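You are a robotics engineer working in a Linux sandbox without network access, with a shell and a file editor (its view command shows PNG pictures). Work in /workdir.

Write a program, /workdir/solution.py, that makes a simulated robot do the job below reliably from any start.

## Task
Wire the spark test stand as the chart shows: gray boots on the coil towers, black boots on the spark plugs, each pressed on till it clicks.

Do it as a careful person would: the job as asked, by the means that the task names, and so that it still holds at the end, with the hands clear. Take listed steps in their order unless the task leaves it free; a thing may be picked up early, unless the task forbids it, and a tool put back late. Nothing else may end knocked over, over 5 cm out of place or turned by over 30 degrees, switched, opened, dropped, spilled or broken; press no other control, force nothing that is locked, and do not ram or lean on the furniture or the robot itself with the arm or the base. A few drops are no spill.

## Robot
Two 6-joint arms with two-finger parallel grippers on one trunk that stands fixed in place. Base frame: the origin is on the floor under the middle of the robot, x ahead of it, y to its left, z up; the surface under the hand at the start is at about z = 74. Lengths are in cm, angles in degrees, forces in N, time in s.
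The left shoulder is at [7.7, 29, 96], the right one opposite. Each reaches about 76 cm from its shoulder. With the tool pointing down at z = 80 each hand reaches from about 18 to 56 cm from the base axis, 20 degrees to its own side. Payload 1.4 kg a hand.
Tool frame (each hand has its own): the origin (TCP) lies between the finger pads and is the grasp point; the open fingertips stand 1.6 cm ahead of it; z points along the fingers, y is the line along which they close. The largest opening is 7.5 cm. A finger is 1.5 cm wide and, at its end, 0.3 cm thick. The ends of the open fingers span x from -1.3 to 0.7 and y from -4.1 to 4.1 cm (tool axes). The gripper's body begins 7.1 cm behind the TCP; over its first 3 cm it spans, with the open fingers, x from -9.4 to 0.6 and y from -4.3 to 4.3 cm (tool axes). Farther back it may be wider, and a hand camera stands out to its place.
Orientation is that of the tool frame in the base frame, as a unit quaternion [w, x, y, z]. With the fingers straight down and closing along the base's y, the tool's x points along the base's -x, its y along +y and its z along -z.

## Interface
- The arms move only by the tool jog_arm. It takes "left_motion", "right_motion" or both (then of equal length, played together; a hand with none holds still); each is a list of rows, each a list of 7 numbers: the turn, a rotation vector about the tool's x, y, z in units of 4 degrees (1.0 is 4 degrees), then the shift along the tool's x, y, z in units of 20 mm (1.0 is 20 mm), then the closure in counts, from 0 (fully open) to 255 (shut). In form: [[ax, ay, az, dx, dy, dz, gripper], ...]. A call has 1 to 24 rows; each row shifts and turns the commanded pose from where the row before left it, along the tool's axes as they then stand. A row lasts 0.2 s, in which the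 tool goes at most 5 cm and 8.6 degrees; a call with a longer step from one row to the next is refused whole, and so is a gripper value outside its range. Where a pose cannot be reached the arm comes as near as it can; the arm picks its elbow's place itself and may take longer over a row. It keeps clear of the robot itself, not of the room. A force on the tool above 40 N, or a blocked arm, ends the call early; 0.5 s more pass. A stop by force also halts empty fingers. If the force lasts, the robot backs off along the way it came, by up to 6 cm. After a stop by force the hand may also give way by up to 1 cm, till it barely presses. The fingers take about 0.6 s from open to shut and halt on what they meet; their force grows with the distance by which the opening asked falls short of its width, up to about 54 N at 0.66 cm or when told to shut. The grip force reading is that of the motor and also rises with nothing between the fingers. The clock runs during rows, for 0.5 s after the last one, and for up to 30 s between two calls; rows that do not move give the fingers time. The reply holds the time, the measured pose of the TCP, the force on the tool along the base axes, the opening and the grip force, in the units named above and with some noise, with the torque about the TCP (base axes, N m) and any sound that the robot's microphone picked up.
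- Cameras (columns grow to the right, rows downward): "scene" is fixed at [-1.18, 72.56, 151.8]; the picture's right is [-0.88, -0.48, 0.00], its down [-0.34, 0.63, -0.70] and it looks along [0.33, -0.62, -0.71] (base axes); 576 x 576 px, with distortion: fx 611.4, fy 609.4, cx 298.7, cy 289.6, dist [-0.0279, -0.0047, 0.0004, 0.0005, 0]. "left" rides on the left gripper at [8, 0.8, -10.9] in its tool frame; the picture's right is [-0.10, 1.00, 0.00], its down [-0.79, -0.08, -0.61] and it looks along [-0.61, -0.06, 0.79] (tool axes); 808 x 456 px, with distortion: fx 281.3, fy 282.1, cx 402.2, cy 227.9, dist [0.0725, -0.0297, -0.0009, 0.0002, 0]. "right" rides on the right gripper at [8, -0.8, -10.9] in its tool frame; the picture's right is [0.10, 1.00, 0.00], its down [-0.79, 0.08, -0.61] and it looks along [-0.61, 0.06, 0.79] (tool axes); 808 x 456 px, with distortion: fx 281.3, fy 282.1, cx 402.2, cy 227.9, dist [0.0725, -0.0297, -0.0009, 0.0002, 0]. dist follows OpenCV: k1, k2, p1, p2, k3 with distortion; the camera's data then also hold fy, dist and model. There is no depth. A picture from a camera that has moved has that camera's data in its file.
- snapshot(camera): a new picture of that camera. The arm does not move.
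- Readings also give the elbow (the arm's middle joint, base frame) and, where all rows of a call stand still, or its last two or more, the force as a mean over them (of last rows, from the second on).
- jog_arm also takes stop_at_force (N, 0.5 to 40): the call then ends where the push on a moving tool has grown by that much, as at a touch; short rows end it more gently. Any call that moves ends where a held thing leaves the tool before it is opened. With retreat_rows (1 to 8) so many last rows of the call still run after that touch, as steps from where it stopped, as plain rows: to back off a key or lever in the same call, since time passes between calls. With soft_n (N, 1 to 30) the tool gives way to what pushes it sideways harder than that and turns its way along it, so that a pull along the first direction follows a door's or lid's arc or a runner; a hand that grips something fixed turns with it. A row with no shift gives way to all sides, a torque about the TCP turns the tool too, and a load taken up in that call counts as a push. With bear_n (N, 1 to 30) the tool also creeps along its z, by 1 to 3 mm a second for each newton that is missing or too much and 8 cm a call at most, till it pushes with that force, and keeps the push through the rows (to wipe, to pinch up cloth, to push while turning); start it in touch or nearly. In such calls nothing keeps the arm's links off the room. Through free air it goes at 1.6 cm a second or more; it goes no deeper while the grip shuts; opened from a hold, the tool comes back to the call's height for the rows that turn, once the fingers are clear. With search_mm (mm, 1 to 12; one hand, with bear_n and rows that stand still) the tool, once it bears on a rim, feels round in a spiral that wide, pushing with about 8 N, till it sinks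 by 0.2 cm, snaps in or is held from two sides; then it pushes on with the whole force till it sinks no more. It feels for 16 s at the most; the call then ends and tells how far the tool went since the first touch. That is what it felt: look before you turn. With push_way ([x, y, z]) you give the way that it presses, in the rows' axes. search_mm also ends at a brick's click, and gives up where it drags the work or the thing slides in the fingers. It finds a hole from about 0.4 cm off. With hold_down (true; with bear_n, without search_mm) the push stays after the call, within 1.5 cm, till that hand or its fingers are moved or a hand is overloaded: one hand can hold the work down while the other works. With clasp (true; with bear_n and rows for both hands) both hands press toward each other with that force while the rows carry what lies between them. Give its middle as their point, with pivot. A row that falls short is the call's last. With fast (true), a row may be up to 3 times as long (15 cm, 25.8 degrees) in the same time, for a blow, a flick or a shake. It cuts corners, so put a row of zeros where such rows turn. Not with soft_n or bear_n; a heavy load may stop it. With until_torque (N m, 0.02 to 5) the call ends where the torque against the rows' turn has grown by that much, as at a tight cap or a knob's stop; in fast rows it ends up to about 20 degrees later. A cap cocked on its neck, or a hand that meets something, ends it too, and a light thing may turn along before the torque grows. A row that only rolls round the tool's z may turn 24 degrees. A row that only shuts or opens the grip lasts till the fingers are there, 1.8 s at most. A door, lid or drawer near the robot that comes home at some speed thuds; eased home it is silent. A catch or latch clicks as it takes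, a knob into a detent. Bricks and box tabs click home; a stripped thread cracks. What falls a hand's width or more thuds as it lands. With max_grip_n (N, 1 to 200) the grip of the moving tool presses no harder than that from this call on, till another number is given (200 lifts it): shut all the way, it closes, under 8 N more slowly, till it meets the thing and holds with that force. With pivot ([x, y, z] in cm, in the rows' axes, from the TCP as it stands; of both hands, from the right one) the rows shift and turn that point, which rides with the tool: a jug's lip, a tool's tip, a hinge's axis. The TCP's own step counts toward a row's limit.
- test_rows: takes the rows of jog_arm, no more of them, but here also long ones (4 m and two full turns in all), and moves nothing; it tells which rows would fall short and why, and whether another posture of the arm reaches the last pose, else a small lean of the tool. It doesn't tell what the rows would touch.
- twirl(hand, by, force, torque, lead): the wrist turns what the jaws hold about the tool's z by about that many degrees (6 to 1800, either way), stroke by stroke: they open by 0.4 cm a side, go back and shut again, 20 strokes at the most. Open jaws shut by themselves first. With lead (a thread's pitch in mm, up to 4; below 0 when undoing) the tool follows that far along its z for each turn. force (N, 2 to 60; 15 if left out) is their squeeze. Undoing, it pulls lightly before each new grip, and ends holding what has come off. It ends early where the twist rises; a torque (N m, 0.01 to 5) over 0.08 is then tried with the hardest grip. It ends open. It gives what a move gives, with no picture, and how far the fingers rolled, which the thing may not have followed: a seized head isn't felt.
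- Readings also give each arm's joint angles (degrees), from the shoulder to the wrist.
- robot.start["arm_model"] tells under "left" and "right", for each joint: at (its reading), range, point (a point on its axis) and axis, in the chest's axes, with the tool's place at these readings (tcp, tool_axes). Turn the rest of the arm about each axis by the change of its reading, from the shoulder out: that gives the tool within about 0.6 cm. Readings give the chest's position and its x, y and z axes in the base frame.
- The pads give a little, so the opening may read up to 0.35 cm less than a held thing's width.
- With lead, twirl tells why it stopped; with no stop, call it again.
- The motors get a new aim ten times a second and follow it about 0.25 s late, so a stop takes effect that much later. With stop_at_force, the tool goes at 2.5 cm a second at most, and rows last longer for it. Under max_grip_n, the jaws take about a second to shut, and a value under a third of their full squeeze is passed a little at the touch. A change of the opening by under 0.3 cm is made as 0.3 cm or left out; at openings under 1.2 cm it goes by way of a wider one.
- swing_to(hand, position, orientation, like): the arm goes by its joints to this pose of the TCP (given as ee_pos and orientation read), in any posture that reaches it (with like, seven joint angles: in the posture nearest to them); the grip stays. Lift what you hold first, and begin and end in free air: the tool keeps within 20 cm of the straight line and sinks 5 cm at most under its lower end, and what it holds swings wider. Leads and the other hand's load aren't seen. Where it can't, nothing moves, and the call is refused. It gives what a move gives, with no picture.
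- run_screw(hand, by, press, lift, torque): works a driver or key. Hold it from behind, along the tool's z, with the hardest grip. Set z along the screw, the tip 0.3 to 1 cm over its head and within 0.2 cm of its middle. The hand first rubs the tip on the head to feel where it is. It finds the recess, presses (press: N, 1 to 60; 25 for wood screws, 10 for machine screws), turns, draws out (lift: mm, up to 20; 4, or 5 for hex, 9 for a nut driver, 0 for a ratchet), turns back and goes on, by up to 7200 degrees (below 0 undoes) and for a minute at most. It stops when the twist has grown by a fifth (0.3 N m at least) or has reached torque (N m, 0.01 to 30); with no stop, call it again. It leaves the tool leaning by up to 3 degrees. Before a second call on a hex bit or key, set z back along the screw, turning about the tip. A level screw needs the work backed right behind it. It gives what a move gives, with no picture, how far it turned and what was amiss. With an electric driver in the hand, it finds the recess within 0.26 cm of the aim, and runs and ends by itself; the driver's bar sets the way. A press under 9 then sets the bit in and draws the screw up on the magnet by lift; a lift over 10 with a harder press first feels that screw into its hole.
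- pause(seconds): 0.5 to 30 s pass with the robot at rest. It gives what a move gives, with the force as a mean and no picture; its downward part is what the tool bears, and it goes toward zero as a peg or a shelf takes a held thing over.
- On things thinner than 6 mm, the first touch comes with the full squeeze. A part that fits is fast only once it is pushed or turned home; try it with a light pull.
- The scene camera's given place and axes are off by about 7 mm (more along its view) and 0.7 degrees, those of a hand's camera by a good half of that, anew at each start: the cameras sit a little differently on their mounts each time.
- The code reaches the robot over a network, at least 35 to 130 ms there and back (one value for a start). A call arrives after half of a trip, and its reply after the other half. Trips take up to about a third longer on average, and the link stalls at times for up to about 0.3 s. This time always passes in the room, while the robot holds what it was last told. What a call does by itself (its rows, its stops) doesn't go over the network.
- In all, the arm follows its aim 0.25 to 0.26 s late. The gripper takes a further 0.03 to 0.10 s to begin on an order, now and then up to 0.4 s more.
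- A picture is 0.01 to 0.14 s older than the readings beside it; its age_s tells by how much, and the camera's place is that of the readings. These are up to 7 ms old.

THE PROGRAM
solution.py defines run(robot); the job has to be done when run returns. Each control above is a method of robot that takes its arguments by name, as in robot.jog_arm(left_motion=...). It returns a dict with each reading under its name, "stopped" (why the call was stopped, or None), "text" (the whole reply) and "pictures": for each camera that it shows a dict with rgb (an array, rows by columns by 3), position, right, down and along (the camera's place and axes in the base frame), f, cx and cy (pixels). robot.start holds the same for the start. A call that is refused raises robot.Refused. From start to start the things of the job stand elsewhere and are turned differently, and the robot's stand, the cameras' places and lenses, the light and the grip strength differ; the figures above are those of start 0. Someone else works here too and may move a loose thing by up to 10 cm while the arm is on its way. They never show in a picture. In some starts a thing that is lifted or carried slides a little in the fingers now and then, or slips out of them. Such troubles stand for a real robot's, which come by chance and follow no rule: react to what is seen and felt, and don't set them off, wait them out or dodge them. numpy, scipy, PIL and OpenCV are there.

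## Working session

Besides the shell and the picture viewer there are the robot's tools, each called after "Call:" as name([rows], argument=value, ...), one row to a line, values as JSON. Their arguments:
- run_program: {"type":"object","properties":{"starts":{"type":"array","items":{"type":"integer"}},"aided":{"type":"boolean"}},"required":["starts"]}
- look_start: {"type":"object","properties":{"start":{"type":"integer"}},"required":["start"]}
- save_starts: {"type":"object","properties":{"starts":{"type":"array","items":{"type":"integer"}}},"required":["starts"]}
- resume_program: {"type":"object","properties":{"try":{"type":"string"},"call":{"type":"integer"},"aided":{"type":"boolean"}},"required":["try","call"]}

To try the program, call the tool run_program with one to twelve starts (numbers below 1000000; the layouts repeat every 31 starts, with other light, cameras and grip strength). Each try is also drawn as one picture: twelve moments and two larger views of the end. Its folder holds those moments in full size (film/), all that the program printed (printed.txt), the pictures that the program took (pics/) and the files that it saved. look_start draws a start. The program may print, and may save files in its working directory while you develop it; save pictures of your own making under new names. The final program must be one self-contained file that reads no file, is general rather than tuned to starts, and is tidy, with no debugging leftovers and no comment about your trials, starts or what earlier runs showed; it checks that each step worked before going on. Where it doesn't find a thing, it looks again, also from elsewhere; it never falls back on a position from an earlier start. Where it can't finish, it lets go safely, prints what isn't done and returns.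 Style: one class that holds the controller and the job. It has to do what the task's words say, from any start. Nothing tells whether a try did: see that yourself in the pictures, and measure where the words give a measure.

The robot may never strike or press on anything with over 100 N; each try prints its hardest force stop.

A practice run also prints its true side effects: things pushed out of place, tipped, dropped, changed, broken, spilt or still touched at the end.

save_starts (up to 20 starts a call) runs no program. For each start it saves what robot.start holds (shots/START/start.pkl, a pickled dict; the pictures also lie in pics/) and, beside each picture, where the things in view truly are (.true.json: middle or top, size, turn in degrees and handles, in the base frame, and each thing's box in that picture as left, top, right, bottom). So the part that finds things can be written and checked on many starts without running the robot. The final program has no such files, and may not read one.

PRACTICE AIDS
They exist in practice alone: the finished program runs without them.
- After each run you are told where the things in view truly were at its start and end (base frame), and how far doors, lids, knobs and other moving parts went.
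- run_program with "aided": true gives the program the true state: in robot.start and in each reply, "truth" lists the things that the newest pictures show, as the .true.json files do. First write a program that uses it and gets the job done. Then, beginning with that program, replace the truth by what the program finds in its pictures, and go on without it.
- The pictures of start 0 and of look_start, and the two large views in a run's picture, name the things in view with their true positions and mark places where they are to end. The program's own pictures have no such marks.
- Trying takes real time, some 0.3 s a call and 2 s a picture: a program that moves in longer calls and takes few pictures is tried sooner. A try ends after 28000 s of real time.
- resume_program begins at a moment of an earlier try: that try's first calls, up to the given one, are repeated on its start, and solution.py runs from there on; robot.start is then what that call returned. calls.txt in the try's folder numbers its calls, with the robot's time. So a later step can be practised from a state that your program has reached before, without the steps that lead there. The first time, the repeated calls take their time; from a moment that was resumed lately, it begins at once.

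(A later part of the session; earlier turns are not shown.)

```bash
cd /workdir; wc -l src/*.py; cat src/a_head.py; cat src/j_job.py
```

```text
    59 src/a_head.py
   259 src/b_vision.py
    84 src/c_arm.py
    65 src/d_hand.py
   109 src/e_stand.py
   259 src/f_boots.py
   109 src/f_cables.py
    61 src/g_calib.py
   182 src/h_space.py
   821 src/j_job.py
  2008 total
import itertools
from contextlib import suppress
from copy import copy
from types import SimpleNamespace

import cv2
import numpy as np
from scipy.ndimage import minimum_filter
from scipy.spatial import KDTree
from scipy.spatial.transform import Rotation

cv2.setNumThreads(1)
X, Y, Z = np.eye(3)
TABLE = 74.0


# ---------------------------------------------------------------- geometry

def unit(v):
    v = np.asarray(v, float)
    return v / np.maximum(np.linalg.norm(v, axis=-1, keepdims=True), 1e-12)


def turn(vector):
    """Rotation matrix of a rotation vector in radians."""
    return cv2.Rodrigues(np.asarray(vector, float))[0]


def turn_of(matrix):
    return Rotation.from_matrix(matrix).as_rotvec()


def frame(rotation=np.eye(3), origin=(0, 0, 0)):
    pose = np.tile(np.eye(4), np.broadcast_shapes(np.shape(rotation)[:-2], np.shape(origin)[:-1]) + (1, 1))
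    pose[..., :3, :3], pose[..., :3, 3] = rotation, origin
    return pose


def inverse(pose):
    return frame(pose[:3, :3].T, -pose[:3, :3].T @ pose[:3, 3])


def apply(pose, points):
    return np.asarray(points, float) @ pose[:3, :3].T + pose[:3, 3]


def nudge(step):
    """Small motion: rotation vector, then shift."""
    return frame(turn(step[:3]), step[3:6])


def step_of(pose):
    return np.r_[turn_of(pose[:3, :3]), pose[:3, 3]]


def across(axis):
    """Two unit vectors square to an axis; the first one is level."""
    first = unit(np.cross(Z if abs(axis[2]) < 0.99 else X, axis))
    return first, np.cross(axis, first)


# --------------------------------------------------------------------- job

WIRING = {"A": "3", "B": "2", "C": "1", "D": "6", "E": "4", "F": "7", "G": "8", "H": "5"}

# Each lead with the posts that its boots go to in turn. The towers are filled from the middle out. The hand can't
# get to a tower under a black boot, so some black boots wait on another plug, unclicked.
MOVES = "D:D3 E:E4 F:F5 G:G6 H:H G:8 F:7 D:6 H:5 C:C3 B:B2 A:A C:1 A:3"
HUNG = {"gray": 1.7, "black": 1.9}
PARKED = np.radians([-58, 5, 92, 80, 90, 0])
STAND_OFF = 1.3  # how far before a post a boot is brought to its height
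ABOVE_ALL = 14.5
HANGING = 24.0  # held this high by one boot, a lead hangs clear of the table
TOUCH = 20.0  # the force at which a hand that comes down stops
AWKWARD, BLOCKED = 1.2, 5.0  # costs of a plan: from here on it is avoided, and from there on never tried
SIDE_VIEWS = ((-4, 25, -90), (16, 25, -90), (14, 39, -90), (-4, 39, -90))  # x, y and heading, on the left
WIDER_VIEWS = ((-8, 6, 0), (-10, 22, -60), (-8, 48, -70), (10, 50, -70), (26, 34, -70))
BLACK_VIEWS = ((((0, 0), (3, -60)), (1,), 0.45),  # shifts and headings, heights to search at, least merit
               (((-7, -40), (7, 20)), (1, 3.5, 6), 0.45), (((-3, -90), (-9, 20)), (1, 3.5, 6), 0.1))
DRAWS = ((-2.5, 0, 0), (-4, 0, 0), (-4, 3, 0), (-4, -3, 0), (-1, 4, 0), (-1, -4, 0), (-6, 0, 0))
TRIM_LIMIT = np.radians([1, 1, 1.2, 3.5, 3.5, 3.5])


class SparkStandWirer:
    """Wires the stand lead by lead. All poses are in the stand's frame; a step that fails raises RuntimeError."""

    def __init__(self, robot):
        self.robot, self.reply = robot, robot.start
        self.model, self.fixed, self.chart = stand_model(), stand_balls(), chart_balls(frame(origin=28 * X))
        self.errors, self.covariance, self.sightings = ERROR_MEAN.copy(), np.diag(ERROR_SPREAD ** 2), []
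        self.aim = {hand: self.reading(hand) for hand in HANDS}
        self.nominal = {hand: inverse(self.aim[hand]) @ view_of(robot.start["pictures"][hand]).pose for hand in HANDS}
        self.mount = dict(self.nominal)
        self.offset = {hand: np.zeros(6) for hand in HANDS}  # true joint angles less read ones, as last seen
        self.trim = {hand: np.zeros(6) for hand in HANDS}  # commanded joint angles less those reached
        self.counts = dict.fromkeys(HANDS, 0)
        self.adrift = set()  # hands whose commanded pose is known only roughly, since they were stopped
        self.hand = "left"
        self.held = None  # the boot in the fingers, in the tool's frame
        self.places, self.depths = {}, {}  # the post that each (lead, kind) is on; how deep on each post
        self.seated = set()  # the posts whose boot has clicked
        self.loose, self.cables = [], np.zeros((0, 4))  # boots and bits of cable on the table, as last seen
        self.lying, self.spurned = [], []  # the leads that were left on the table; where picks have failed
        self.trail = []  # the way that the held boot has come
        self.laid = None  # where a lead has just been laid down, on top of all others
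        self.clicked = False

    # ---- arm control

    def reading(self, hand):
        axes = Rotation.from_quat(np.roll(self.reply[hand + "_orientation"], -1)).as_matrix()
        return frame(axes, self.reply[hand + "_ee_pos"])

    def gap(self):
        return self.reply[self.hand + "_finger_gap"]

    def joints(self):
        return joints_for(self.hand, self.reading(self.hand))[0]

    def joints_at(self, pose):
        return joints_for(self.hand, stand_pose(self.errors) @ pose, self.offset[self.hand])[0]

    def pose_at(self, joints):
        return inverse(stand_pose(self.errors)) @ chain(self.hand, joints + self.offset[self.hand])[0]

    def tool(self):
        return self.pose_at(self.joints())

    def jog(self, rows, **options):
        """Play rows of turns and shifts; returns whether they ran through."""
        hand = self.hand
        for first in range(0, len(rows), 24):
            motion = [[*map(float, row), self.counts[hand]] for row in rows[first:first + 24]]
            self.reply = self.robot.jog_arm(**{hand + "_motion": motion}, **options)
            self.clicked |= "snap" in self.reply["text"]
            if self.reply["stopped"] or "out of reach" in self.reply["text"]:
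                self.aim[hand], self.trim[hand] = self.reading(hand), np.zeros(6)
                self.adrift.add(hand)
                return False
        return True

    def anchor(self):
        """Give the commanded pose outright, so that it is known exactly again."""
        hand, aim = self.hand, self.aim[self.hand]
        with suppress(self.robot.Refused):
            self.reply = self.robot.swing_to(
                hand=hand, position=aim[:3, 3].tolist(), like=self.reply[hand + "_joint angles"],
                orientation=np.roll(Rotation.from_matrix(aim[:3, :3]).as_quat(), 1).tolist())
            self.adrift.remove(hand)

    def drive(self, stops, stride=1.5, **options):
        """Command the arm through these joint angles."""
        hand, rows = self.hand, []
        for joints in joint_path(hand, [joints_for(hand, self.aim[hand])[0], *np.clip(stops, *LIMITS.T)], stride):
            pose = chain(hand, joints)[0]
            rows.append(step_of(inverse(self.aim[hand]) @ pose) / np.repeat([np.radians(4), 2], 3))
            self.aim[hand] = pose
        return self.jog(rows + [np.zeros(6)], **options)

    def reach(self, goal, tolerance=0.15, tries=3, **options):
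        """Bring the tool to a pose nearby, making up for the joints' sag and friction."""
        target, trim = self.joints_at(goal), self.trim
        for _ in range(tries):
            if not self.drive([target + trim[self.hand]], **options):
                return False
            miss = step_of(inverse(goal) @ self.tool())
            if np.linalg.norm(miss[3:]) < tolerance and np.linalg.norm(miss[:3]) < 0.03:
                break
            trim[self.hand] = np.clip(trim[self.hand] + 0.8 * (target - self.joints()), -TRIM_LIMIT, TRIM_LIMIT)
        return np.linalg.norm(miss[3:]) < 0.6

    def raised(self, pose, height):
        """Joint angles for a pose lifted by so much; if the reach needs it, drawn toward the shoulder or tipped ahead."""
        hand, based = self.hand, stand_pose(self.errors) @ frame(origin=height * Z) @ pose
        inward = unit((BASE * [1, HANDS[hand], 1] - based[:3, 3]) * [1, 1, 0])
        pull, tilt = np.array(list(itertools.product(range(-11, 25), range(0, 1 if self.held else 25, 8)))).T * (height > 0)
        axes = Rotation.from_rotvec(np.outer(np.radians(tilt), np.cross(Z, inward))).as_matrix() @ based[:3, :3]
        joints, room = joints_for(hand, frame(axes, based[:3, 3] + np.outer(pull, inward)), self.offset[hand])
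        best = (np.minimum(room, 0.12) - 0.002 * abs(pull) - 0.0004 * tilt).argmax()
        return np.clip(joints[best], *(LIMITS + [0.05, -0.05]).T)

    def travel(self, goal, floor=ABOVE_ALL):
        """Go to a pose by the lowest clear way that keeps the tool above a floor."""
        hand = self.hand
        self.offset[hand] = joint_errors(self.errors, hand).copy()
        ends, balls, routes = (self.tool(), goal), self.obstacles(), []
        for rise in (0, 3, 6, 10, 15):
            stops = [self.raised(end, max(floor - end[2, 3], 0) + rise) for end in ends]
            poses = np.array([self.pose_at(joints) for joints in joint_path(hand, stops, 2.5)])
            low = np.maximum(floor - 1 - poses[:, 2, 3], 0)
            routes.append(((self.strain(hand, poses, self.gap(), balls, 1.5) + low).max() + 0.03 * rise, stops))
        self.follow([*min(routes, key=lambda route: route[0])[1], self.joints_at(goal)])
        if hand in self.adrift and not self.held:
            self.anchor()

    def follow(self, stops):
        """Go through these joint angles in free air."""
        hand = self.hand
        self.trail += [self.joints(), *stops]
        self.trim[hand] *= 0.3
        path = joint_path(hand, [joints_for(hand, self.aim[hand])[0], *(stops + self.trim[hand])], 2.5 if self.held else 4.5)
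        if not self.drive([off_body(hand, joints, self.gap()) for joints in path], 4.8):
            raise RuntimeError("the arm was stopped on its way")

    def use(self, hand):
        """Work with this hand; the other one is parked first."""
        if hand != self.hand:
            self.park()
            self.hand = hand

    def park(self):
        self.travel(self.pose_at(PARKED))

    def open_to(self, gap):
        counts = round(255 * (1 - gap / 7.5))
        if counts != self.counts[self.hand]:
            self.counts[self.hand] = counts
            self.jog([np.zeros(6)])

    # ---- seeing

    def picture(self):
        return view_of(self.robot.snapshot(camera=self.hand)["pictures"][self.hand])

    def look(self, view=None, gap=None, place=True):
        """A picture from the hand, placed on the stand; this also refines what is known of the arm's errors."""
        hand, view, mount = self.hand, view or self.picture(), self.mount[self.hand]
        joints = joints_for(hand, view.pose @ inverse(self.nominal[hand]))[0]
        view.pose = mount
        view.hidden = grown(hand_mask(view, gap or self.gap()), 1)
        in_hand = covered(view, [boot_hull(self.held)] if self.held else [])
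        view.pose = expected = self.pose_at(joints) @ mount
        if not place:
            return view
        boots = covered(view, [boot_hull(boot) for boot in self.mounted()])
        jacobian = camera_pose(self.errors, hand, joints, mount)[1]
        information = register(view, self.model, grown(view.hidden | view.red | in_hand | boots, 3), expected,
                               jacobian @ self.covariance @ jacobian.T + UNMODELLED,
                               widely=sum(seen.hand == hand for seen in self.sightings) < 6)
        if information is not None:
            self.sightings = [seen for seen in self.sightings[-70:]
                              if seen.hand != hand or np.abs(seen.joints - joints).max() > 0.08]
            self.sightings.append(SimpleNamespace(
                hand=hand, joints=joints, mount=mount, pose=view.pose,
                weight=information @ np.linalg.inv(4 * np.eye(6) + UNMODELLED @ information)))
            self.errors, self.covariance = calibrate(self.errors, self.sightings)
            self.offset[hand] = joints_for(hand, stand_pose(self.errors) @ view.pose @ inverse(mount))[0] - joints
        return view

    def find_the_stand(self):
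        """Find the stand roughly, from the hand that sees it best."""
        for attempt in range(4):
            found = []
            for self.hand in HANDS:
                if attempt:
                    self.drive([np.radians([30 - 12 * attempt, 12, 85, 95 - 12 * attempt, 90, 20 * attempt - 30])], 4.5)
                view = self.picture() if attempt else view_of(self.robot.start["pictures"][self.hand])
                pose, view.pose = view.pose, self.nominal[self.hand]
                blocked, view.pose = grown(hand_mask(view, self.gap()), 6) | view.red, pose
                found.append((*find_stand(view, self.model, blocked), self.hand))
            found.sort(key=lambda result: -result[1])
            stand, match, _ = found[0]
            if match > 0.65:
                self.errors[12:] = *stand[:3, 3], turn_of(stand[:3, :3])[2]
                self.covariance[12:, 12:] = np.diag([1, 1, 0.01, 0.003])
                return [hand for *_, hand in found]
        raise RuntimeError("the stand wasn't found")

    def calibrate_hands(self):
        """Find each camera on its hand and each hand on the stand."""
        hands = self.find_the_stand()
        for self.hand in hands:
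            first, gap = self.picture(), self.gap()
            self.travel(self.viewpoint([2, 21 * HANDS[self.hand], 0], -20 * HANDS[self.hand], 30), 22)
            self.open_to(OPENING["gray"])
            shots = [(first, gap), (self.picture(), self.gap())]
            self.mount[self.hand] = find_mount([(copy(view), gap) for view, gap in shots], self.nominal[self.hand])[0]
            for view, gap in shots:
                self.look(view, gap)
            self.park()

    def viewpoint(self, target, heading, distance):
        """A tool pose from which the hand's camera has a target well in view, looking about along a heading."""
        swing, pitch, lean, extra = np.array(list(itertools.product(
            range(-60, 61, 15), range(-10, 41, 10), (0, 15, -15), (-4, 0, 4)))).T
        axes = attitude(heading + swing, pitch, lean)
        eye = self.mount[self.hand][:3, 3] + (distance + extra)[:, None] * unit([-0.33, 0, 1])
        poses = frame(axes, target - (axes @ eye[:, :, None])[..., 0])
        dislike = (swing / 60) ** 2 + ((pitch - 5) / 50) ** 2 + (lean / 40) ** 2 + (extra / 10) ** 2
        return poses[(self.strain(self.hand, poses, 3.5, self.obstacles(), 2.5) * 3 + dislike).argmin()]

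    def survey(self, spots, heights=(1.0,), earlier=()):
        """Look at each (place, heading, distance) and note the loose boots at these heights; returns all the views."""
        views = list(earlier)
        for place, heading, distance in spots:
            self.travel(self.viewpoint(place, heading, distance))
< truncated lines 309-596 >
...+ 0.02 * np.linalg.norm(shifts, axis=1) + 0.2 * abs(options[:, 2]))
        way = moves[:, cost.argmin()] @ tool
        if lift:
            self.travel(way[0], HANGING)
        self.follow([self.joints_at(pose) for pose in (*way, frame(origin=-1.5 * Z) @ way[-1])])
        self.laid = self.tool()[:3, 3]
        self.release()

    def draw(self, boot, plan):
        """Shift a loose boot a little, by the cable just behind it."""
        self.use(plan.hand)
        self.pinch(boot, plan)
        self.drive([self.joints_at(frame(origin=plan.shift - Z) @ self.tool())])
        self.release()

    def pull_off(self, source, post):
        """Take the boot off a post."""
        if source in TOWERS:
            self.use(hand_at(side_of(source)))
        plan = self.approach(boot_on(source, self.depths[source]), source, post)
        self.reach(levelled(self.see_on(source)) @ plan.roll @ plan.grip)
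        self.grip(self.see_on(source))
        if self.slide(source, boot_on(source, 0).pose @ plan.roll, -0.7, 38) > 0:
            self.held = None
            raise RuntimeError("the boot wouldn't come off")
        self.forget(source)
        self.trail = [self.joints()]

    def check_held(self, post):
        """Look, and see how the boot lies in the fingers now, and that it can go on a post like that."""
        view = self.look()
        view.pose = self.mount[self.hand]
        seen = self.gap() > 0.7 and fit_held(view, self.held, self.gap())
        if not seen:
            raise RuntimeError("the boot has slipped")
        self.held = seen
        if self.post_strain(self.hand, post, self.grip_now()[None]).min() > 2 * BLOCKED:
            raise RuntimeError("the boot has turned in the fingers")

    def grip_now(self):
        return inverse(levelled(self.held) @ frame(about(0, np.pi)))

    def mouth(self, post):
        """Where the held boot's mouth is from a post's tip."""
        return apply(self.tool(), along(self.held, length_of(self.held.kind))) - tip_of(post)

    def slide(self, post, rolled, depth, most):
        """Push or pull the held boot along a post to a depth, with a force that grows while it sticks."""
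        hand, force, at = self.hand, 1.0, self.mouth(post)[0]
        way = np.sign(depth - at)
        self.clicked = False
        while way * (depth - at) > 0 and force < (most if at > 0.45 or way < 0 else 9) and not (self.clicked and way > 0):
            goal = frame(origin=(at + 0.35 * way) * X) @ rolled @ self.grip_now()
            target = self.joints_at(goal)
            point = apply(stand_pose(self.errors), tip_of(post))
            push = yielding(hand, target, point, way * force * stand_pose(self.errors)[:3, 0])
            if not self.drive([target + self.trim[hand] + push]):
                break
            gained = way * (self.mouth(post)[0] - at)
            at += way * gained
            force = max(force + (np.clip(0.2 * force, 1.6, 3.5) if gained < 0.2 else min(4 * (0.4 - gained), 0.8)), 0)
            level = frame(origin=(way * gained - 0.35 * way) * X) @ goal
            self.trim[hand] = np.clip(self.trim[hand] + 0.4 * (self.joints_at(level) - self.joints()),
                                      -TRIM_LIMIT, TRIM_LIMIT)
        self.drive([self.joints()])
        return self.mouth(post)[0]

    def way_in(self, post):
        """Tool poses that bring a hanging lead down before a tower, slewed so that it misses the robot's platform."""
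        side, room, y = side_of(post), self.errors[12] - PLATFORM[1, 0], tip_of(post)[1]
        if room < 17.5:  # the lead's bend has to swing in under the platform
            slew, y, low = 1.3, y + 8 * side, TOWER_Z + 0.3
            stops = [(slew, -6, y, HANGING), (slew, -6, y, low), (0, -5, y, low)]
        else:
            slew, y = np.arccos(min((room - 6.5) / 16.5, 1)), y + 4 * side
            stops = [(slew, -6, y, HANGING), (slew, -6, y, 9)]
        return [boot_pose(place, -side * angle) @ self.grip_now()
                for angle, *place in [(max(slew, 1.0), -6, 26 * side, HANGING), *stops]]

    def lay_down(self, side, roll=0.0):
        """Lay the held lead on a free spot; rolled far enough, it comes to lie on its other side."""
        spots = np.array(list(itertools.product(range(-7, 18, 2), side * np.arange(22, 39, 4), -side * np.radians([90, 70, 110, 45]))))
        poses, grip = boot_pose(np.c_[spots[:, :2], np.full(len(spots), 3 if roll else 1.6)], spots[:, 2]), self.grip_now()
        outline = np.array([(x, y * side, 0, 1) for x in range(-16, 6, 2) for y in (-2, 1.5, 5)])
        low = poses @ frame(about(0, roll)) @ grip
        high = frame(origin=(HANGING - 3 - grip[2, 3] / 2) * Z + (11 if roll else 2) * side * poses[:, :3, 1]) @ low
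        retaken = poses @ frame(attitude(0, 15), [2, 0, 1])
        strain = sum(self.strain(self.hand, ends, 3.2, self.obstacles(), 1.0) for ends in (low, high, retaken))
        best = (strain + self.crowding(outline @ np.swapaxes(poses, 1, 2), self.lying)
                + 0.01 * np.hypot(spots[:, 0] + 3, abs(spots[:, 1]) - 26)).argmin()
        self.travel(high[best], HANGING - 2)
        self.follow([self.joints_at(pose) for pose in (frame(origin=-7 * Z) @ high[best], low[best])])
        self.laid = self.tool()[:3, 3]
        self.release()

    def release(self):
        """Open the fingers and draw the hand back."""
        self.held = None
        self.open_to(3.2)
        self.reach(self.tool() @ frame(origin=-2.5 * Z), 1)
        self.reach(frame(origin=3 * Z) @ self.tool(), 1)

    def line_up(self, post, rolled, shift):
        """Bring the held boot's mouth just before a post's tip, so much above it; returns whether it is there."""
        self.reach(frame(origin=-STAND_OFF * X) @ rolled @ self.grip_now(), 0.3, 2)
        for _ in range(3):
            if not self.reply["stopped"]:
                self.reach(frame(origin=-0.6 * X) @ rolled @ self.grip_now(), 0.1, 4)
            if self.reply["stopped"]:
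                raise RuntimeError("the hand met something before the post")
            self.check_held(post)
            miss = np.linalg.norm(self.mouth(post)[1:] - [0, shift])
            if miss < 0.17:
                break
        return miss < 0.35

    def put(self, post, home):
        """Carry the held boot to a post and press it on: till it clicks, or only so far that it hangs there.

        One that sticks twice short of the click is left hanging, to be gripped anew.
        """
        kind = self.held.kind
        roll = ROLLS[self.post_strain(self.hand, post, self.grip_now()[None]).argmin()]
        rolled = boot_on(post, 0).pose @ roll
        before = frame(origin=-STAND_OFF * X) @ rolled @ self.grip_now()
        if kind == "black":
            self.travel(lifted(before, rolled, 3))
        else:
            self.travel(before, 0)
        self.check_held(post)
        for shift in (0, 0.2, -0.2, 0.4, -0.4):
            shifted = frame(origin=shift * Z) @ rolled
            if not self.line_up(post, shifted, shift):
                self.trim[self.hand] *= 0
                continue
            reached = self.slide(post, shifted, 3.2 if home else HUNG[kind], 48 if home else 17)
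            if self.clicked:
                self.seated.add(post)
            if self.clicked or (0.8 < reached < SEATED[kind] + 0.3 and (shift or not home)):
                self.depths[post] = SEATED[kind] if self.clicked else reached
                break
            self.slide(post, shifted, -0.5, 25)
        else:
            raise RuntimeError("the boot wouldn't go on")
        self.held = None
        self.open_to(OPENING[kind])
        self.reach(lifted(self.tool(), rolled, 5), 1)

    # ---- the job

    def fetch(self, post):
        """Bring a loose lead before a tower. One that lies awkwardly or upside down is first laid down anew."""
        side = side_of(post)
        for patience in (5, 4, 3, 2, 1, 0):
            lead = self.find_lead(post)
            upside_down = patience > 1 and "gray" in lead.boots and wing_of(lead) != side
            caught = patience > 1 and any(beneath(lead, other) > 0.4 for other in self.lying)
            if not (upside_down or caught) and self.bother(lead, post) < AWKWARD + 2 * (patience < 2):
                self.pick_up(lead.boots["gray"], post)
                first, *rest = self.way_in(post)
                self.travel(first, HANGING)
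                return self.follow([self.joints_at(pose) for pose in rest])
            pinch = self.plan_pinch(lead)
            if self.bother(lead, None) + 3 * caught > pinch.cost + (AWKWARD if upside_down else 0.4):
                self.tow(lead, pinch, caught)
            else:
                self.pick_up(lead.boots["gray"], None, -0.35 * side * upside_down)
                self.lay_down(side, 1.3 * side * upside_down)
        raise RuntimeError("no lead could be laid ready")

    def lay_ready(self, lead, post):
        """Find the black boot of a lead that is on its tower. If it lies awkwardly, it is drawn aside."""
        def trouble(draw):
            flat = SimpleNamespace(kind="black", pose=boot_pose(along(boot, 2.1) * [1, 1, 0] + draw.shift + 0.88 * Z, heading_of(boot)))
            others = np.vstack([other.points for other in self.lying] + [99 * X])
            return (self.plan(flat, None, post).cost + 0.06 * np.linalg.norm(draw.shift) + 0.5 * draw.cost
                    + 2 * shortfall(apart(along(flat, np.arange(-3.0, 6)), others).min(), 2.5))

        for patience in (2, 1, 0):
            boot = self.find_black(lead)
            self.loose = [other for other in self.loose if other is not boot]
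            cost = self.plan(boot, None, post).cost + 1.5 * is_propped(boot)
            if cost < AWKWARD or not patience:
                break
            draws = [draw for draw in (self.plan_draw(boot, shift) for shift in DRAWS) if draw.cost < AWKWARD]
            draw = min(draws, key=trouble, default=None)
            if not draw or trouble(draw) > cost - 0.2:
                break
            self.draw(boot, draw)
        if cost > BLOCKED + 1.5 * is_propped(boot):
            raise RuntimeError("the hand can't get at the black boot")
        return boot

    def move(self, lead, post):
        """Bring one of a lead's boots to a post."""
        kind, source, home = kind_of(post), self.places.get((lead, kind_of(post))), post in (lead, WIRING[lead])
        if post in self.depths and post != source:
            raise RuntimeError("another boot is still on that post")
        if source:
            self.pull_off(source, post)
        elif kind == "black" and (lead, "gray") in self.places:
            self.pick_up(self.lay_ready(lead, post), post)
        elif kind == "gray" and (lead, "black") not in self.places:
            self.fetch(post)
        else:
            raise RuntimeError("the gray boot isn't on its tower")
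        try:
            self.put(post, home)
        except RuntimeError:
            if source and self.gap() > 0.7:
                self.put(source, False)
                self.places[lead, kind] = source
            raise
        self.places[lead, kind] = post
        self.see_on(post)
        if home and post not in self.seated:
            raise RuntimeError("the boot didn't click")

    def take_off(self, lead):
        """Lay a lead that is on the stand by one boot only back on the table."""
        posts = [post for (name, _), post in self.places.items() if name == lead]
        if len(posts) == 1:
            self.pull_off(posts[0], None)
            self.follow([self.joints_at(pose) for pose in self.way_in(posts[0])[::-1]])
            self.lay_down(side_of(lead))

    def let_go(self):
        """Put what the hand holds back where it came from, and lift the hand clear."""
        if self.held and self.gap() > 0.12:
            self.drive([joints + self.trim[self.hand] for joints in self.trail[::-1]], 2.5)
        self.release()

    def attempt(self, tries, step, *arguments):
        """Try a step so many times at most; returns whether it worked."""
        for _ in range(tries):
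            try:
                step(*arguments)
                return True
            except (RuntimeError, self.robot.Refused) as trouble:
                print(f"{' '.join((step.__name__, *arguments))}: {trouble}")
                with suppress(self.robot.Refused):
                    self.let_go()
        return False

    def wire(self, lead, posts):
        """Take a lead's boots to these posts in turn. A fresh lead that gives trouble is begun again."""
        steps = [(self.move, lead, post) for post in posts] + [(self.lay_ready, lead, WIRING[lead])] * (posts[-1] in TOWERS)
        done = 0
        for _ in range(3):
            while done < len(steps) and self.attempt(2, *steps[done]):
                done += 1
            if done == len(steps):
                return
            if done == 1 and posts[0] in TOWERS:
                self.attempt(2, self.take_off, lead)
                done = int((lead, "gray") in self.places)

    def inspect(self):
        """Look along the stand, and note how deep each boot sits or that it is gone."""
        sights = {post: [] for post in self.depths}
        for y in (-12, -6, 0, 6, 12):
            self.use(hand_at(self.errors[13] + y))
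            self.travel(self.viewpoint([1, y, 6], 0, 21), 17)
            view = self.look()
            for post in sights:
                if abs(tip_of(post)[1] - y) < 9:
                    expected = boot_on(post, self.depths[post])
                    boot = fit_boot(view, expected)
                    depth = along(boot, length_of(boot.kind))[0] - tip_of(post)[0]
                    sights[post].append((boot.merit, depth, view.share > 0 and post_is_bare(view, expected)))
        for post, seen in sights.items():
            merit, depth, _ = max(seen)
            if merit > 0.7:
                self.depths[post] = depth
            elif all(bare for *_, bare in seen):
                self.forget(post)

    def undone(self):
        """Each lead and post where the boot isn't home."""
        return [(lead, post) for lead, plug in WIRING.items() for post in (lead, plug)
                if self.places.get((lead, kind_of(post))) != post or post not in self.seated
                or self.depths[post] < SEATED[kind_of(post)] - 0.4]

    def run(self):
        if self.attempt(2, self.calibrate_hands):
            for lead, posts in (entry.split(":") for entry in MOVES.split()):
                self.wire(lead, posts)
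            self.attempt(2, self.inspect)
            for lead, post in self.undone():
                self.attempt(2, self.move, lead, post)
            self.attempt(3, self.park)
        missing = ", ".join(f"the {kind_of(post)} boot of lead {lead} on {post}" for lead, post in self.undone())
        print(f"Not done: {missing}." if missing else "All leads are wired.")


def run(robot):
    SparkStandWirer(robot).run()
```

```bash
cd /workdir; cat src/h_space.py; cat dev/wrap.py; cat mk.sh
```

```text
# --------------------------------------------------------------- clearance
# Obstacles are balls (x, y, z, radius) in the stand's frame.

HEIGHTS = np.array([-1.4, 0.0, 1.4, 3.3, 4.5, 5.2, 6.0, 10.2, 10.3])  # above the TCP
FRONTS = np.array([0.75, 2.0, 3.15, 4.85, 6.3, 8.1, 9.7, 9.8, 7.6])  # how far the hand reaches ahead there
THICKNESS = np.array([0.25, 0.5, 0.75, 1.55, 2.1, 2.4, 2.45, 2.45, 1.5])
CAMERA_BOX = np.array([8.85, 0.8, -12.0]) + np.array(list(itertools.product((-1.25, 1.25), repeat=3))) @ np.array(
    [[-0.79, -0.08, -0.61], [-0.1, 1.0, 0.0], [-0.61, -0.06, 0.79]])
PLATFORM = np.array([[-20.0, -42.0, 81.0], [16.0, 42.0, 86.0]])


def row_of_balls(start, end, radius):
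    count = int(np.linalg.norm(np.subtract(end, start)) / 0.8) + 2
    return np.c_[np.linspace(start, end, count), np.full(count, radius)]


def stand_balls():
    rows = [((x, -15.4, z), (x, 15.4, z), 0.35) for x, z in ((2.77, 5.25), (2.77, 2.5), (6.37, 5.25))]
    rows += [((x, -16.5, z), (x, 16.5, z), 0.5) for x in (10.95, 11.95) for z in (9.3, 11.3)]
    rows += [((0.0, -19.2, 0.3), (0.0, 19.2, 0.3), 0.3)]
    for side in (1, -1):
        rows += [((0, side * y, 0.3), (12.6, side * y, 0.3), 0.3) for y in (17.5, 19.2)]
        rows += [((2.77, side * 15.4, z), (6.37, side * 15.4, z), 0.35) for z in (2.5, 5.25)]
        rows += [((11.45, side * 15, 1), (11.45, side * 15, 8.8), 1.15)]
        rows += [((x, side * 18.1, 0.4), (x, side * 18.1, 0.5), 0.75) for x in (1.1, 11.3)]
    for y in COLUMNS:
        rows += [((0.55, y, TOWER_Z), (2, y, TOWER_Z), 0.62), ((6.2, y, PLUG_Z), (6.3, y, PLUG_Z), 0.3),
                 ((6.9, y, PLUG_Z), (8, y, PLUG_Z), 0.47), ((8.7, y, PLUG_Z), (10, y, PLUG_Z), 0.7)]
    return np.vstack([row_of_balls(*row) for row in rows])


def chart_balls(pose):
    face = on_chart(*np.meshgrid(np.linspace(-19.5, 19.5, 14), np.arange(1.5, 30, 3))) + [1.5, 0, -1]
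    centres = apply(pose, np.vstack([face, list(itertools.product((5, 8, 11, 14), (-19.5, 19.5), [0]))]))
    return np.c_[centres, np.full(len(centres), 2.0)]


def boot_balls(boot, cable=3.0):
    """Balls that fill a boot and a piece of its cable."""
    stations = np.r_[np.arange(-cable, 0, 0.7), np.linspace(0.3, length_of(boot.kind) - 0.7, 6)]
    return np.c_[along(boot, stations), np.interp(stations, *PROFILE[boot.kind].T, left=CABLE)]


def cable_balls(view, boot):
    """Balls for the cables that the view shows on the table around a boot."""
    spots = at_height(view, np.argwhere(view.red & ~view.hidden)[:, ::-1], CABLE)
    spots = np.unique(np.rint(3 * spots[np.linalg.norm(spots - along(boot, 2.5), axis=1) < 4]), axis=0) / 3
    return np.c_[spots[:, :2], np.tile([0.5, 0.12], (len(spots), 1))]


def ball_clearance(poses, gap, balls, shutting=False):
    """For each tool pose, about how far the hand stays from the nearest ball, as it is or while it shuts."""
    if len(poses) > 400:
        return np.concatenate([ball_clearance(part, gap, balls, shutting) for part in np.array_split(poses, 4)])
    middle = poses[:, :3, 3].mean(axis=0)
    balls = balls[np.linalg.norm(balls[:, :3] - middle, axis=1) < 19 + np.abs(poses[:, :3, 3] - middle).max()]
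    if not len(balls):
        return np.full(len(poses), 9.0)
    local = ((balls[None, :, :3] - poses[:, None, :3, 3]) @ poses[:, :3, :3]).astype(np.float32)
    back, aside, height = local[..., 0], np.abs(local[..., 1]), -local[..., 2]
    outer = np.maximum(gap / 2 + np.interp(height, HEIGHTS, THICKNESS), 4.3 * (height > 6.7) * (height < 10.3))
    hand = np.maximum.reduce([0.72 * (-back - np.interp(height, HEIGHTS, FRONTS)), back - FINGER_BACK, aside - outer,
                              HEIGHTS[0] - height, np.minimum(gap / 2 - aside, 6.7 - height) - 9 * shutting])
    camera = np.maximum.reduce([np.abs(back - 5.3) - 5.3, aside - 2.2, np.abs(height - 12) - 2])
    return (np.minimum(hand, camera) - balls[:, 3]).min(axis=1)


def hand_corners(poses, hand, gap):
    """The hand's outermost corners at each tool pose, the camera's first."""
    corners = np.vstack([CAMERA_BOX * [1, HANDS[hand], 1], finger_corners(gap, 1).reshape(-1, 3),
                         finger_corners(gap, -1).reshape(-1, 3),
                         list(itertools.product((-9.8, 0.7), (-4.3, 4.3), (-7.1, -10.1))), [(4, 0, -10), (2, 0, -14)],
                         list(itertools.product((-8.5, 0), (-4, 4), (-19, -26)))])
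    return corners @ np.swapaxes(poses[:, :3, :3], 1, 2) + poses[:, None, :3, 3]


def body_clearance(corners):
    """For each set of the hand's corners in the base frame, its distance from the robot's platform and shoulders."""
    platform = np.maximum(PLATFORM[0] - corners, corners - PLATFORM[1]).max(axis=2)
    camera = corners[:, :8].mean(axis=1)
    shoulder = np.linalg.norm(np.c_[camera[:, 0], abs(camera[:, 1]), camera[:, 2]] - BASE, axis=1)
    return np.minimum.reduce([platform[:, :8].min(axis=1), platform[:, 8:].min(axis=1) - 0.6, shoulder - 8.5])


def off_body(hand, joints, gap):
    """Joint angles for the tool moved ahead or up as little as it takes to stay off the robot's body."""
    shifts = np.multiply.outer(np.arange(0, 7, 0.25), [X, Z, unit(X + Z)]).reshape(-1, 3)
    poses = frame(origin=shifts) @ chain(hand, joints)[0]
    first = (body_clearance(hand_corners(poses, hand, gap)) > 0.7).argmax()
    return joints_for(hand, poses[first])[0] if first else joints


def shortfall(values, wanted):
    return np.maximum(1 - values / wanted, 0) ** 2


# ------------------------------------------------------------------- grips

OPENING = {"gray": 3.2, "black": 2.9, "cable": 2.1}
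SQUEEZED = {"gray": (1.0, 1.5), "black": (1.35, 2.0)}  # the openings that a loose boot gives under the full grip
STATION = {"gray": 2.7, "black": 3.3}  # where the pads best hold a boot
SEATED = {"gray": 1.75, "black": 2.2}  # how deep a post goes into a boot that has clicked
LEANS = np.radians([0, 7, -7, 14, -14, 22, -22, 32, -32])
ROLLS = frame(about(0, LEANS))
SIDESTEPS = np.array([0, 0.25, -0.25, 0.5, -0.5])


def grip_choices(kind, either_way):
    """Tool poses in a boot's frame, and how much each is disliked."""
    yaw, pitch, shift, depth = np.array(list(itertools.product(
        (0, 180)[:1 + either_way], (-10, -4, 1, 5, 9, 13, 17, 22, 27, 32, 38, 45),
        (-0.9, -0.6, -0.3, 0), (0.7, 1.0)))).T
    axes = attitude(yaw, pitch)
    pads = np.stack([np.full_like(depth, -0.2), 0 * depth, depth], axis=1)
    origins = (STATION[kind] + shift)[:, None] * X - (axes @ pads[:, :, None])[..., 0]
    return frame(axes, origins), yaw / 400 + 0.1 * ((pitch - 17) / 20) ** 2 + 0.4 * shift ** 2 + 1.2 * (depth - 0.7) ** 2


def pinch_choices(lead):
    """Tool poses that pinch a lead's cable near its bend, the points pinched, and how much each is disliked."""
    node, yaw, swing, pitch, lean = np.array(list(itertools.product(
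        range(9, 42, 2), (0, 180), (0, 22, -22), (0, 12, 24, 36, 48), (0, 5, -5, 10, -10)))).T
    ways = unit(lead.points[node + 2] - lead.points[node - 2])
    axes = attitude(np.degrees(np.arctan2(ways[:, 1], ways[:, 0])) + yaw + swing, pitch, lean)
    straight = np.linalg.norm(lead.points[node + 3] - lead.points[node - 3], axis=1) / (6 * STEP)
    dislike = (((node - 25) / 18) ** 2 + 3 * (1 - straight) + 2 * ways[:, 2] ** 4
               + (swing / 30) ** 2 + (pitch / 70) ** 2 + (lean / 30) ** 2)
    return frame(axes, lead.points[node] - 0.3 * axes[..., 2]), node, dislike


def off_table(poses, gap, height):
    """Tool poses, each raised as far as it takes to keep the fingertips at a height."""
    tips = np.vstack([finger_corners(gap, side)[0] for side in (1, -1)])
    lowest = (poses[..., 2, :3] @ tips.T).min(axis=-1) + poses[..., 2, 3]
    return frame(origin=np.multiply.outer(np.maximum(height - lowest, 0), Z)) @ poses


def boot_pose(middle, heading):
    """The pose of a level boot, from where its middle is."""
    return frame(about(2, heading), middle) @ frame(origin=-2.1 * X)


def heading_of(boot):
    return np.arctan2(boot.pose[1, 0], boot.pose[0, 0])


def side_of(post):
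    return 1 if tip_of(post)[1] > 0 else -1


def hand_at(y):
    return "left" if y > 0 else "right"


def kind_of(post):
    return "gray" if post in TOWERS else "black"


def tip_of(post):
    if post in TOWERS:
        return np.array([0, COLUMNS[TOWERS.index(post)], TOWER_Z])
    return np.array([PLUG_X, COLUMNS[PLUGS.index(post)], PLUG_Z])


def boot_on(post, depth, spread=(3, 2, 0.3, 0.1, 0.15)):
    return boot_at(kind_of(post), tip_of(post) + (depth - length_of(kind_of(post))) * X, X, spread)


def levelled(boot):
    """A boot's pose, rolled so that its y is level."""
    return frame(np.column_stack([boot.pose[:3, 0], *across(boot.pose[:3, 0])]), boot.pose[:3, 3])


def lifted(poses, lean_axes, height):
    return frame(poses[..., :3, :3], poses[..., :3, 3] + height * lean_axes[..., :3, 2])


def gripped(boot):
    """A boot in the tool's frame, as the fingers centre it between them."""
    return boot_at(boot.kind, boot.pose[:3, 3] * [1, 0, 1], unit(boot.pose[:3, 0] * [1, 0, 1]), np.ones(5))


# ================= development wrapper
import pickle, time, os, traceback
np.set_printoptions(precision=2, suppress=True, linewidth=220, legacy='1.25')
DEG = np.repeat([57.3, 1], 3)
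def W(*a):
    with open('log.txt', 'a') as f: print(*a, file=f)
class Counting:
    def __init__(s, r): s.r = r; s.n = 0; s.start = r.start; s.Refused = r.Refused; s.pic = None
    def jog_arm(s, **k):
        s.n += 1; r = s.r.jog_arm(**k)
        x = [l for l in r['text'].split('\n') if not l.startswith(('t:', 'left_', 'right_', 'chest')) and 'joints allow' not in l and not l.startswith('stops so far')]
        if x or r['stopped']: W('      !! call', s.n, r['stopped'], x)
        return r
    def swing_to(s, **k):
        s.n += 1; W('      !! swing', s.n); return s.r.swing_to(**k)
    def snapshot(s, **k):
        s.n += 1; r = s.r.snapshot(**k); s.pic = r['pictures'][k['camera']]; s.truth = r.get('truth'); return r
def bdesc(b):
    a = b.pose[:3, 0]
    return f"{b.kind[0]}{along(b, length_of(b.kind) / 2)} yaw{np.degrees(np.arctan2(a[1], a[0])):.0f} up{np.degrees(np.arcsin(a[2])):.0f} m{getattr(b, 'merit', 0):.2f}"
def pdesc(T):
    R = T[:3, :3] @ DOWN; e = Rotation.from_matrix(R).as_euler('ZXY', degrees=True)
    return f"{T[:3, 3]} y{e[0]:.0f} l{e[1]:.0f} p{-e[2]:.0f}"
FITS = []
_fit = fit_boot
def fit_boot(view, boot):
    f = _fit(view, boot); FITS.append((view.pose, boot, f)); return f
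class Dev(SparkStandWirer):
    shot = 0; pending = None; quiet = False; op = -1
    def flush(s):
        if s.pending:
            d = s.pending; d['fits'] = FITS[-3:] if len(FITS) <= 3 else []; d['loose'] = s.loose if len(FITS) > 3 else []
            pickle.dump(d, open(f"v{d['n']:03d}.pkl", 'wb'))
        FITS.clear(); s.pending = None
    def look(s, view=None, gap=None, place=True):
        s.flush(); before = s.tool(); t = time.time()
        v = super().look(view, gap, place); s.shot += 1; v.share = getattr(v, 'share', -1)
        p = dict(s.robot.pic); p['rgb'] = cv2.imencode('.jpg', p['rgb'], [1, 97])[1]
        s.pending = dict(n=s.shot, pic=p, pose=v.pose.copy(), hand=s.hand, mount=s.mount[s.hand], gap=s.gap(), depths=dict(s.depths), held=s.held, expected=before @ s.mount[s.hand], truth=getattr(s.robot, "truth", None), errors=s.errors.copy(), share=v.share)
        W(f"    look {s.shot} c{s.robot.n} {s.hand[0]} share {v.share:.2f} at {pdesc(s.tool())} corr {(s.tool() - before)[:3, 3]} {np.degrees(turn_of(s.tool()[:3, :3] @ before[:3, :3].T))} gap {s.gap()} cpu {time.time() - t:.1f}")
        return v
    def drive(s, stops, *a, **k):
        ok = super().drive(stops, *a, **k); s.drives = getattr(s, 'drives', 0) + 1
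        if s.quiet is not False:
            h = s.hand; R = s.tool()[:3, :3] @ s.held.pose[:3, 0]
            W(f"      c{s.robot.n} mouth {s.mouth(s.quiet)} ax {np.degrees(R[1:])} F {s.reply[h + '_force']} lag {(s.aim[h] - s.reading(h))[:3, 3]} gap {s.gap()}")
        elif getattr(s, 'goal', None) is not None: s.tr.append(str((s.tool() - s.goal)[:3, 3]))
        return ok
    def reach(s, goal, *a, **k):
        s.goal, s.tr = goal, []; r = super().reach(goal, *a, **k); s.goal = None
        W(f"    reach c{s.robot.n} {pdesc(goal)} {' '.join(s.tr)} F {s.reply[s.hand + '_force']}"); return r
    def travel(s, goal, *a, **k):
        super().travel(goal, *a, **k); W(f"    travel c{s.robot.n} t{s.reply['t']:.0f} {s.hand[0]} {pdesc(goal)} err {(s.tool() - goal)[:3, 3]} q {np.degrees(s.joints()).round()}")
    def slide(s, post, rolled, depth, most):
        W('    slide', post, round(depth, 2)); s.quiet = post
        try: return super().slide(post, rolled, depth, most)
        finally: s.quiet = False
    def plan(s, boot, *a, **k):
        t = time.time(); p = super().plan(boot, *a, **k)
        W(f"    plan {bdesc(boot)} -> {p.hand} cost {p.cost:.2f} grip {pdesc(p.roll @ p.grip)} cpu {time.time() - t:.1f}"); return p
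    def survey(s, *a, **k):
        t = time.time(); v = super().survey(*a, **k); W('    loose', '; '.join(map(bdesc, s.loose))); s.views = v; return v
    def find_lead(s, post):
        l = super().find_lead(post); s.flush()
        pickle.dump(dict(best=l, lying=s.lying, loose=s.loose, shots=list(range(s.shot - len(s.views) + 1, s.shot + 1))), open(f'leads{s.shot:03d}.pkl', 'wb')); s.views = None
        W(f"    # LEAD look {s.shot} {bdesc(l.boots.get('gray') or l.boots['black'])} wing {'gray' in l.boots and wing_of(l)} ends {len(l.boots)} others {len(s.lying)}"); return l
    def find_black(s, lead):
        b = super().find_black(lead); s.views = None; W(f"    # BLACK look {s.shot} {bdesc(b)}"); return b
    def lay_down(s, *a):
        W('    # LAY', a); super().lay_down(*a)
    def plan_pinch(s, lead):
        p = super().plan_pinch(lead); W(f"    # PINCHPLAN cost {p.cost:.2f} {pdesc(p.pose)}"); return p
    def pinch(s, lead, plan):
        W(f"    # PINCH look {s.shot + 1}"); return super().pinch(lead, plan)
    def draw(s, boot, plan):
        W('    # DRAW', bdesc(boot), plan.shift, plan.hand, round(plan.cost, 2), pdesc(plan.pose)); super().draw(boot, plan)
    def inspect(s):
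        s.flush(); s.op += 1; W(f'== op {s.op} inspect look {s.shot + 1}')
        super().inspect(); W('    # INSPECT', ' '.join(f"{k}:{v:.2f}" for k, v in sorted(s.depths.items())))
    def follow(s, stops):
        try: super().follow(stops)
        finally:
            if s.held: W(f"    follow c{s.robot.n} {pdesc(s.tool())} F {s.reply[s.hand + '_force']} gap {s.gap()}")
    def open_to(s, gap):
        if gap == 0 and FITS: W('    boot', bdesc(FITS[-1][2]), s.versus(FITS[-1][2]))
        super().open_to(gap)
        if gap == 0: W('    squeeze gap', s.gap(), s.reply[s.hand + '_gripper_force'])
    def see_on(s, post):
        try: return super().see_on(post)
        finally: W('    seen', post, bdesc(FITS[-1][2]), 'mouth', along(FITS[-1][2], length_of(kind_of(post))) - tip_of(post))
    def let_go(s):
        import sys
        W('    # NOTE', f'c{s.robot.n} look {s.shot}', sys.exc_info()[1]); s.notes = getattr(s, 'notes', 0) + 1
        if s.notes >= 7: raise KeyboardInterrupt
        super().let_go()
    def calibrate_hands(s):
        if not RESUME: super().calibrate_hands()
    def versus(s, b):
        T = s.robot.truth
        if not T: return ''
        T = [t for t in (T['things'] if isinstance(T, dict) else T) if t['name'] == b.kind + ' boot']
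        if not T: return ''
        b = carried(stand_pose(s.errors), b); c = along(b, length_of(b.kind) / 2); t = min(T, key=lambda t: np.linalg.norm(c - t['centre']))
        return f"| est-true {c - t['centre']} up {np.degrees(np.arcsin(b.pose[2, 0])):.1f} tilt {t.get('tilt')}"
    def check_held(s, post):
        old = s.held; super().check_held(post); g = s.grip_now(); s.pending['held'] = s.held; s.pending['held0'] = old
        W(f"    held {'COVERED' if old is s.held else 'moved'} {np.linalg.norm(along(old, 4.5) - along(s.held, 4.5)):.2f} grip {pdesc(g)} mouth {apply(s.tool(), along(s.held, length_of(s.held.kind)))} {s.versus(carried(s.tool(), s.held))}")
    def wire(s, lead, posts):
        s.turn = getattr(s, 'turn', 0) + 1
        if s.turn <= getattr(s, 'skip', 0): return
        s.flush(); s.views = None
        pickle.dump({k: v for k, v in s.__dict__.items() if k not in ('robot', 'reply')} | dict(calls=s.robot.n), open(f'ck{s.op + 1:02d}.pkl', 'wb'))
        super().wire(lead, posts)
    def move(s, lead, post):
        s.flush(); s.op += 1
        W(f"== op {s.op} {lead}->{post} c{s.robot.n} t{s.reply['t']:.0f} real {time.time() - s.t0:.0f}")
        if s.op >= STOP: raise KeyboardInterrupt
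        super().move(lead, post)
def run(robot):
    r = Counting(robot)
    try:
        if RESUME:
            d = Dev.__new__(Dev); d.__dict__.update(pickle.load(open(RESUME, 'rb'))); d.robot, d.reply, r.n = r, robot.start, d.calls
            if 'left_ee_pos' not in d.reply: d.reply = robot.pause(seconds=0.5); r.n += 1
            d.t0 = time.time(); d.skip, d.turn = d.turn - 1, 0; d.run()
        else:
            d = Dev(r); d.t0 = time.time(); d.run()
    except KeyboardInterrupt: pass
    except Exception:
        W(traceback.format_exc()); print(traceback.format_exc().split('\n')[-2])
    d.flush(); W('== end', d.reply['t'], time.time() - d.t0); print('op', getattr(d, 'op', None), 't', d.reply['t'], 'real', round(time.time() - d.t0), len(d.depths), 'on')
#!/bin/bash
# [EXP=file] mk.sh STOP [RESUME]
cd /workdir; cat src/*.py dev/wrap.py $EXP > solution.py; echo "STOP = ${1:-99}; RESUME = '${2}'" >> solution.py; python -c "import ast;ast.parse(open('solution.py').read())"
```

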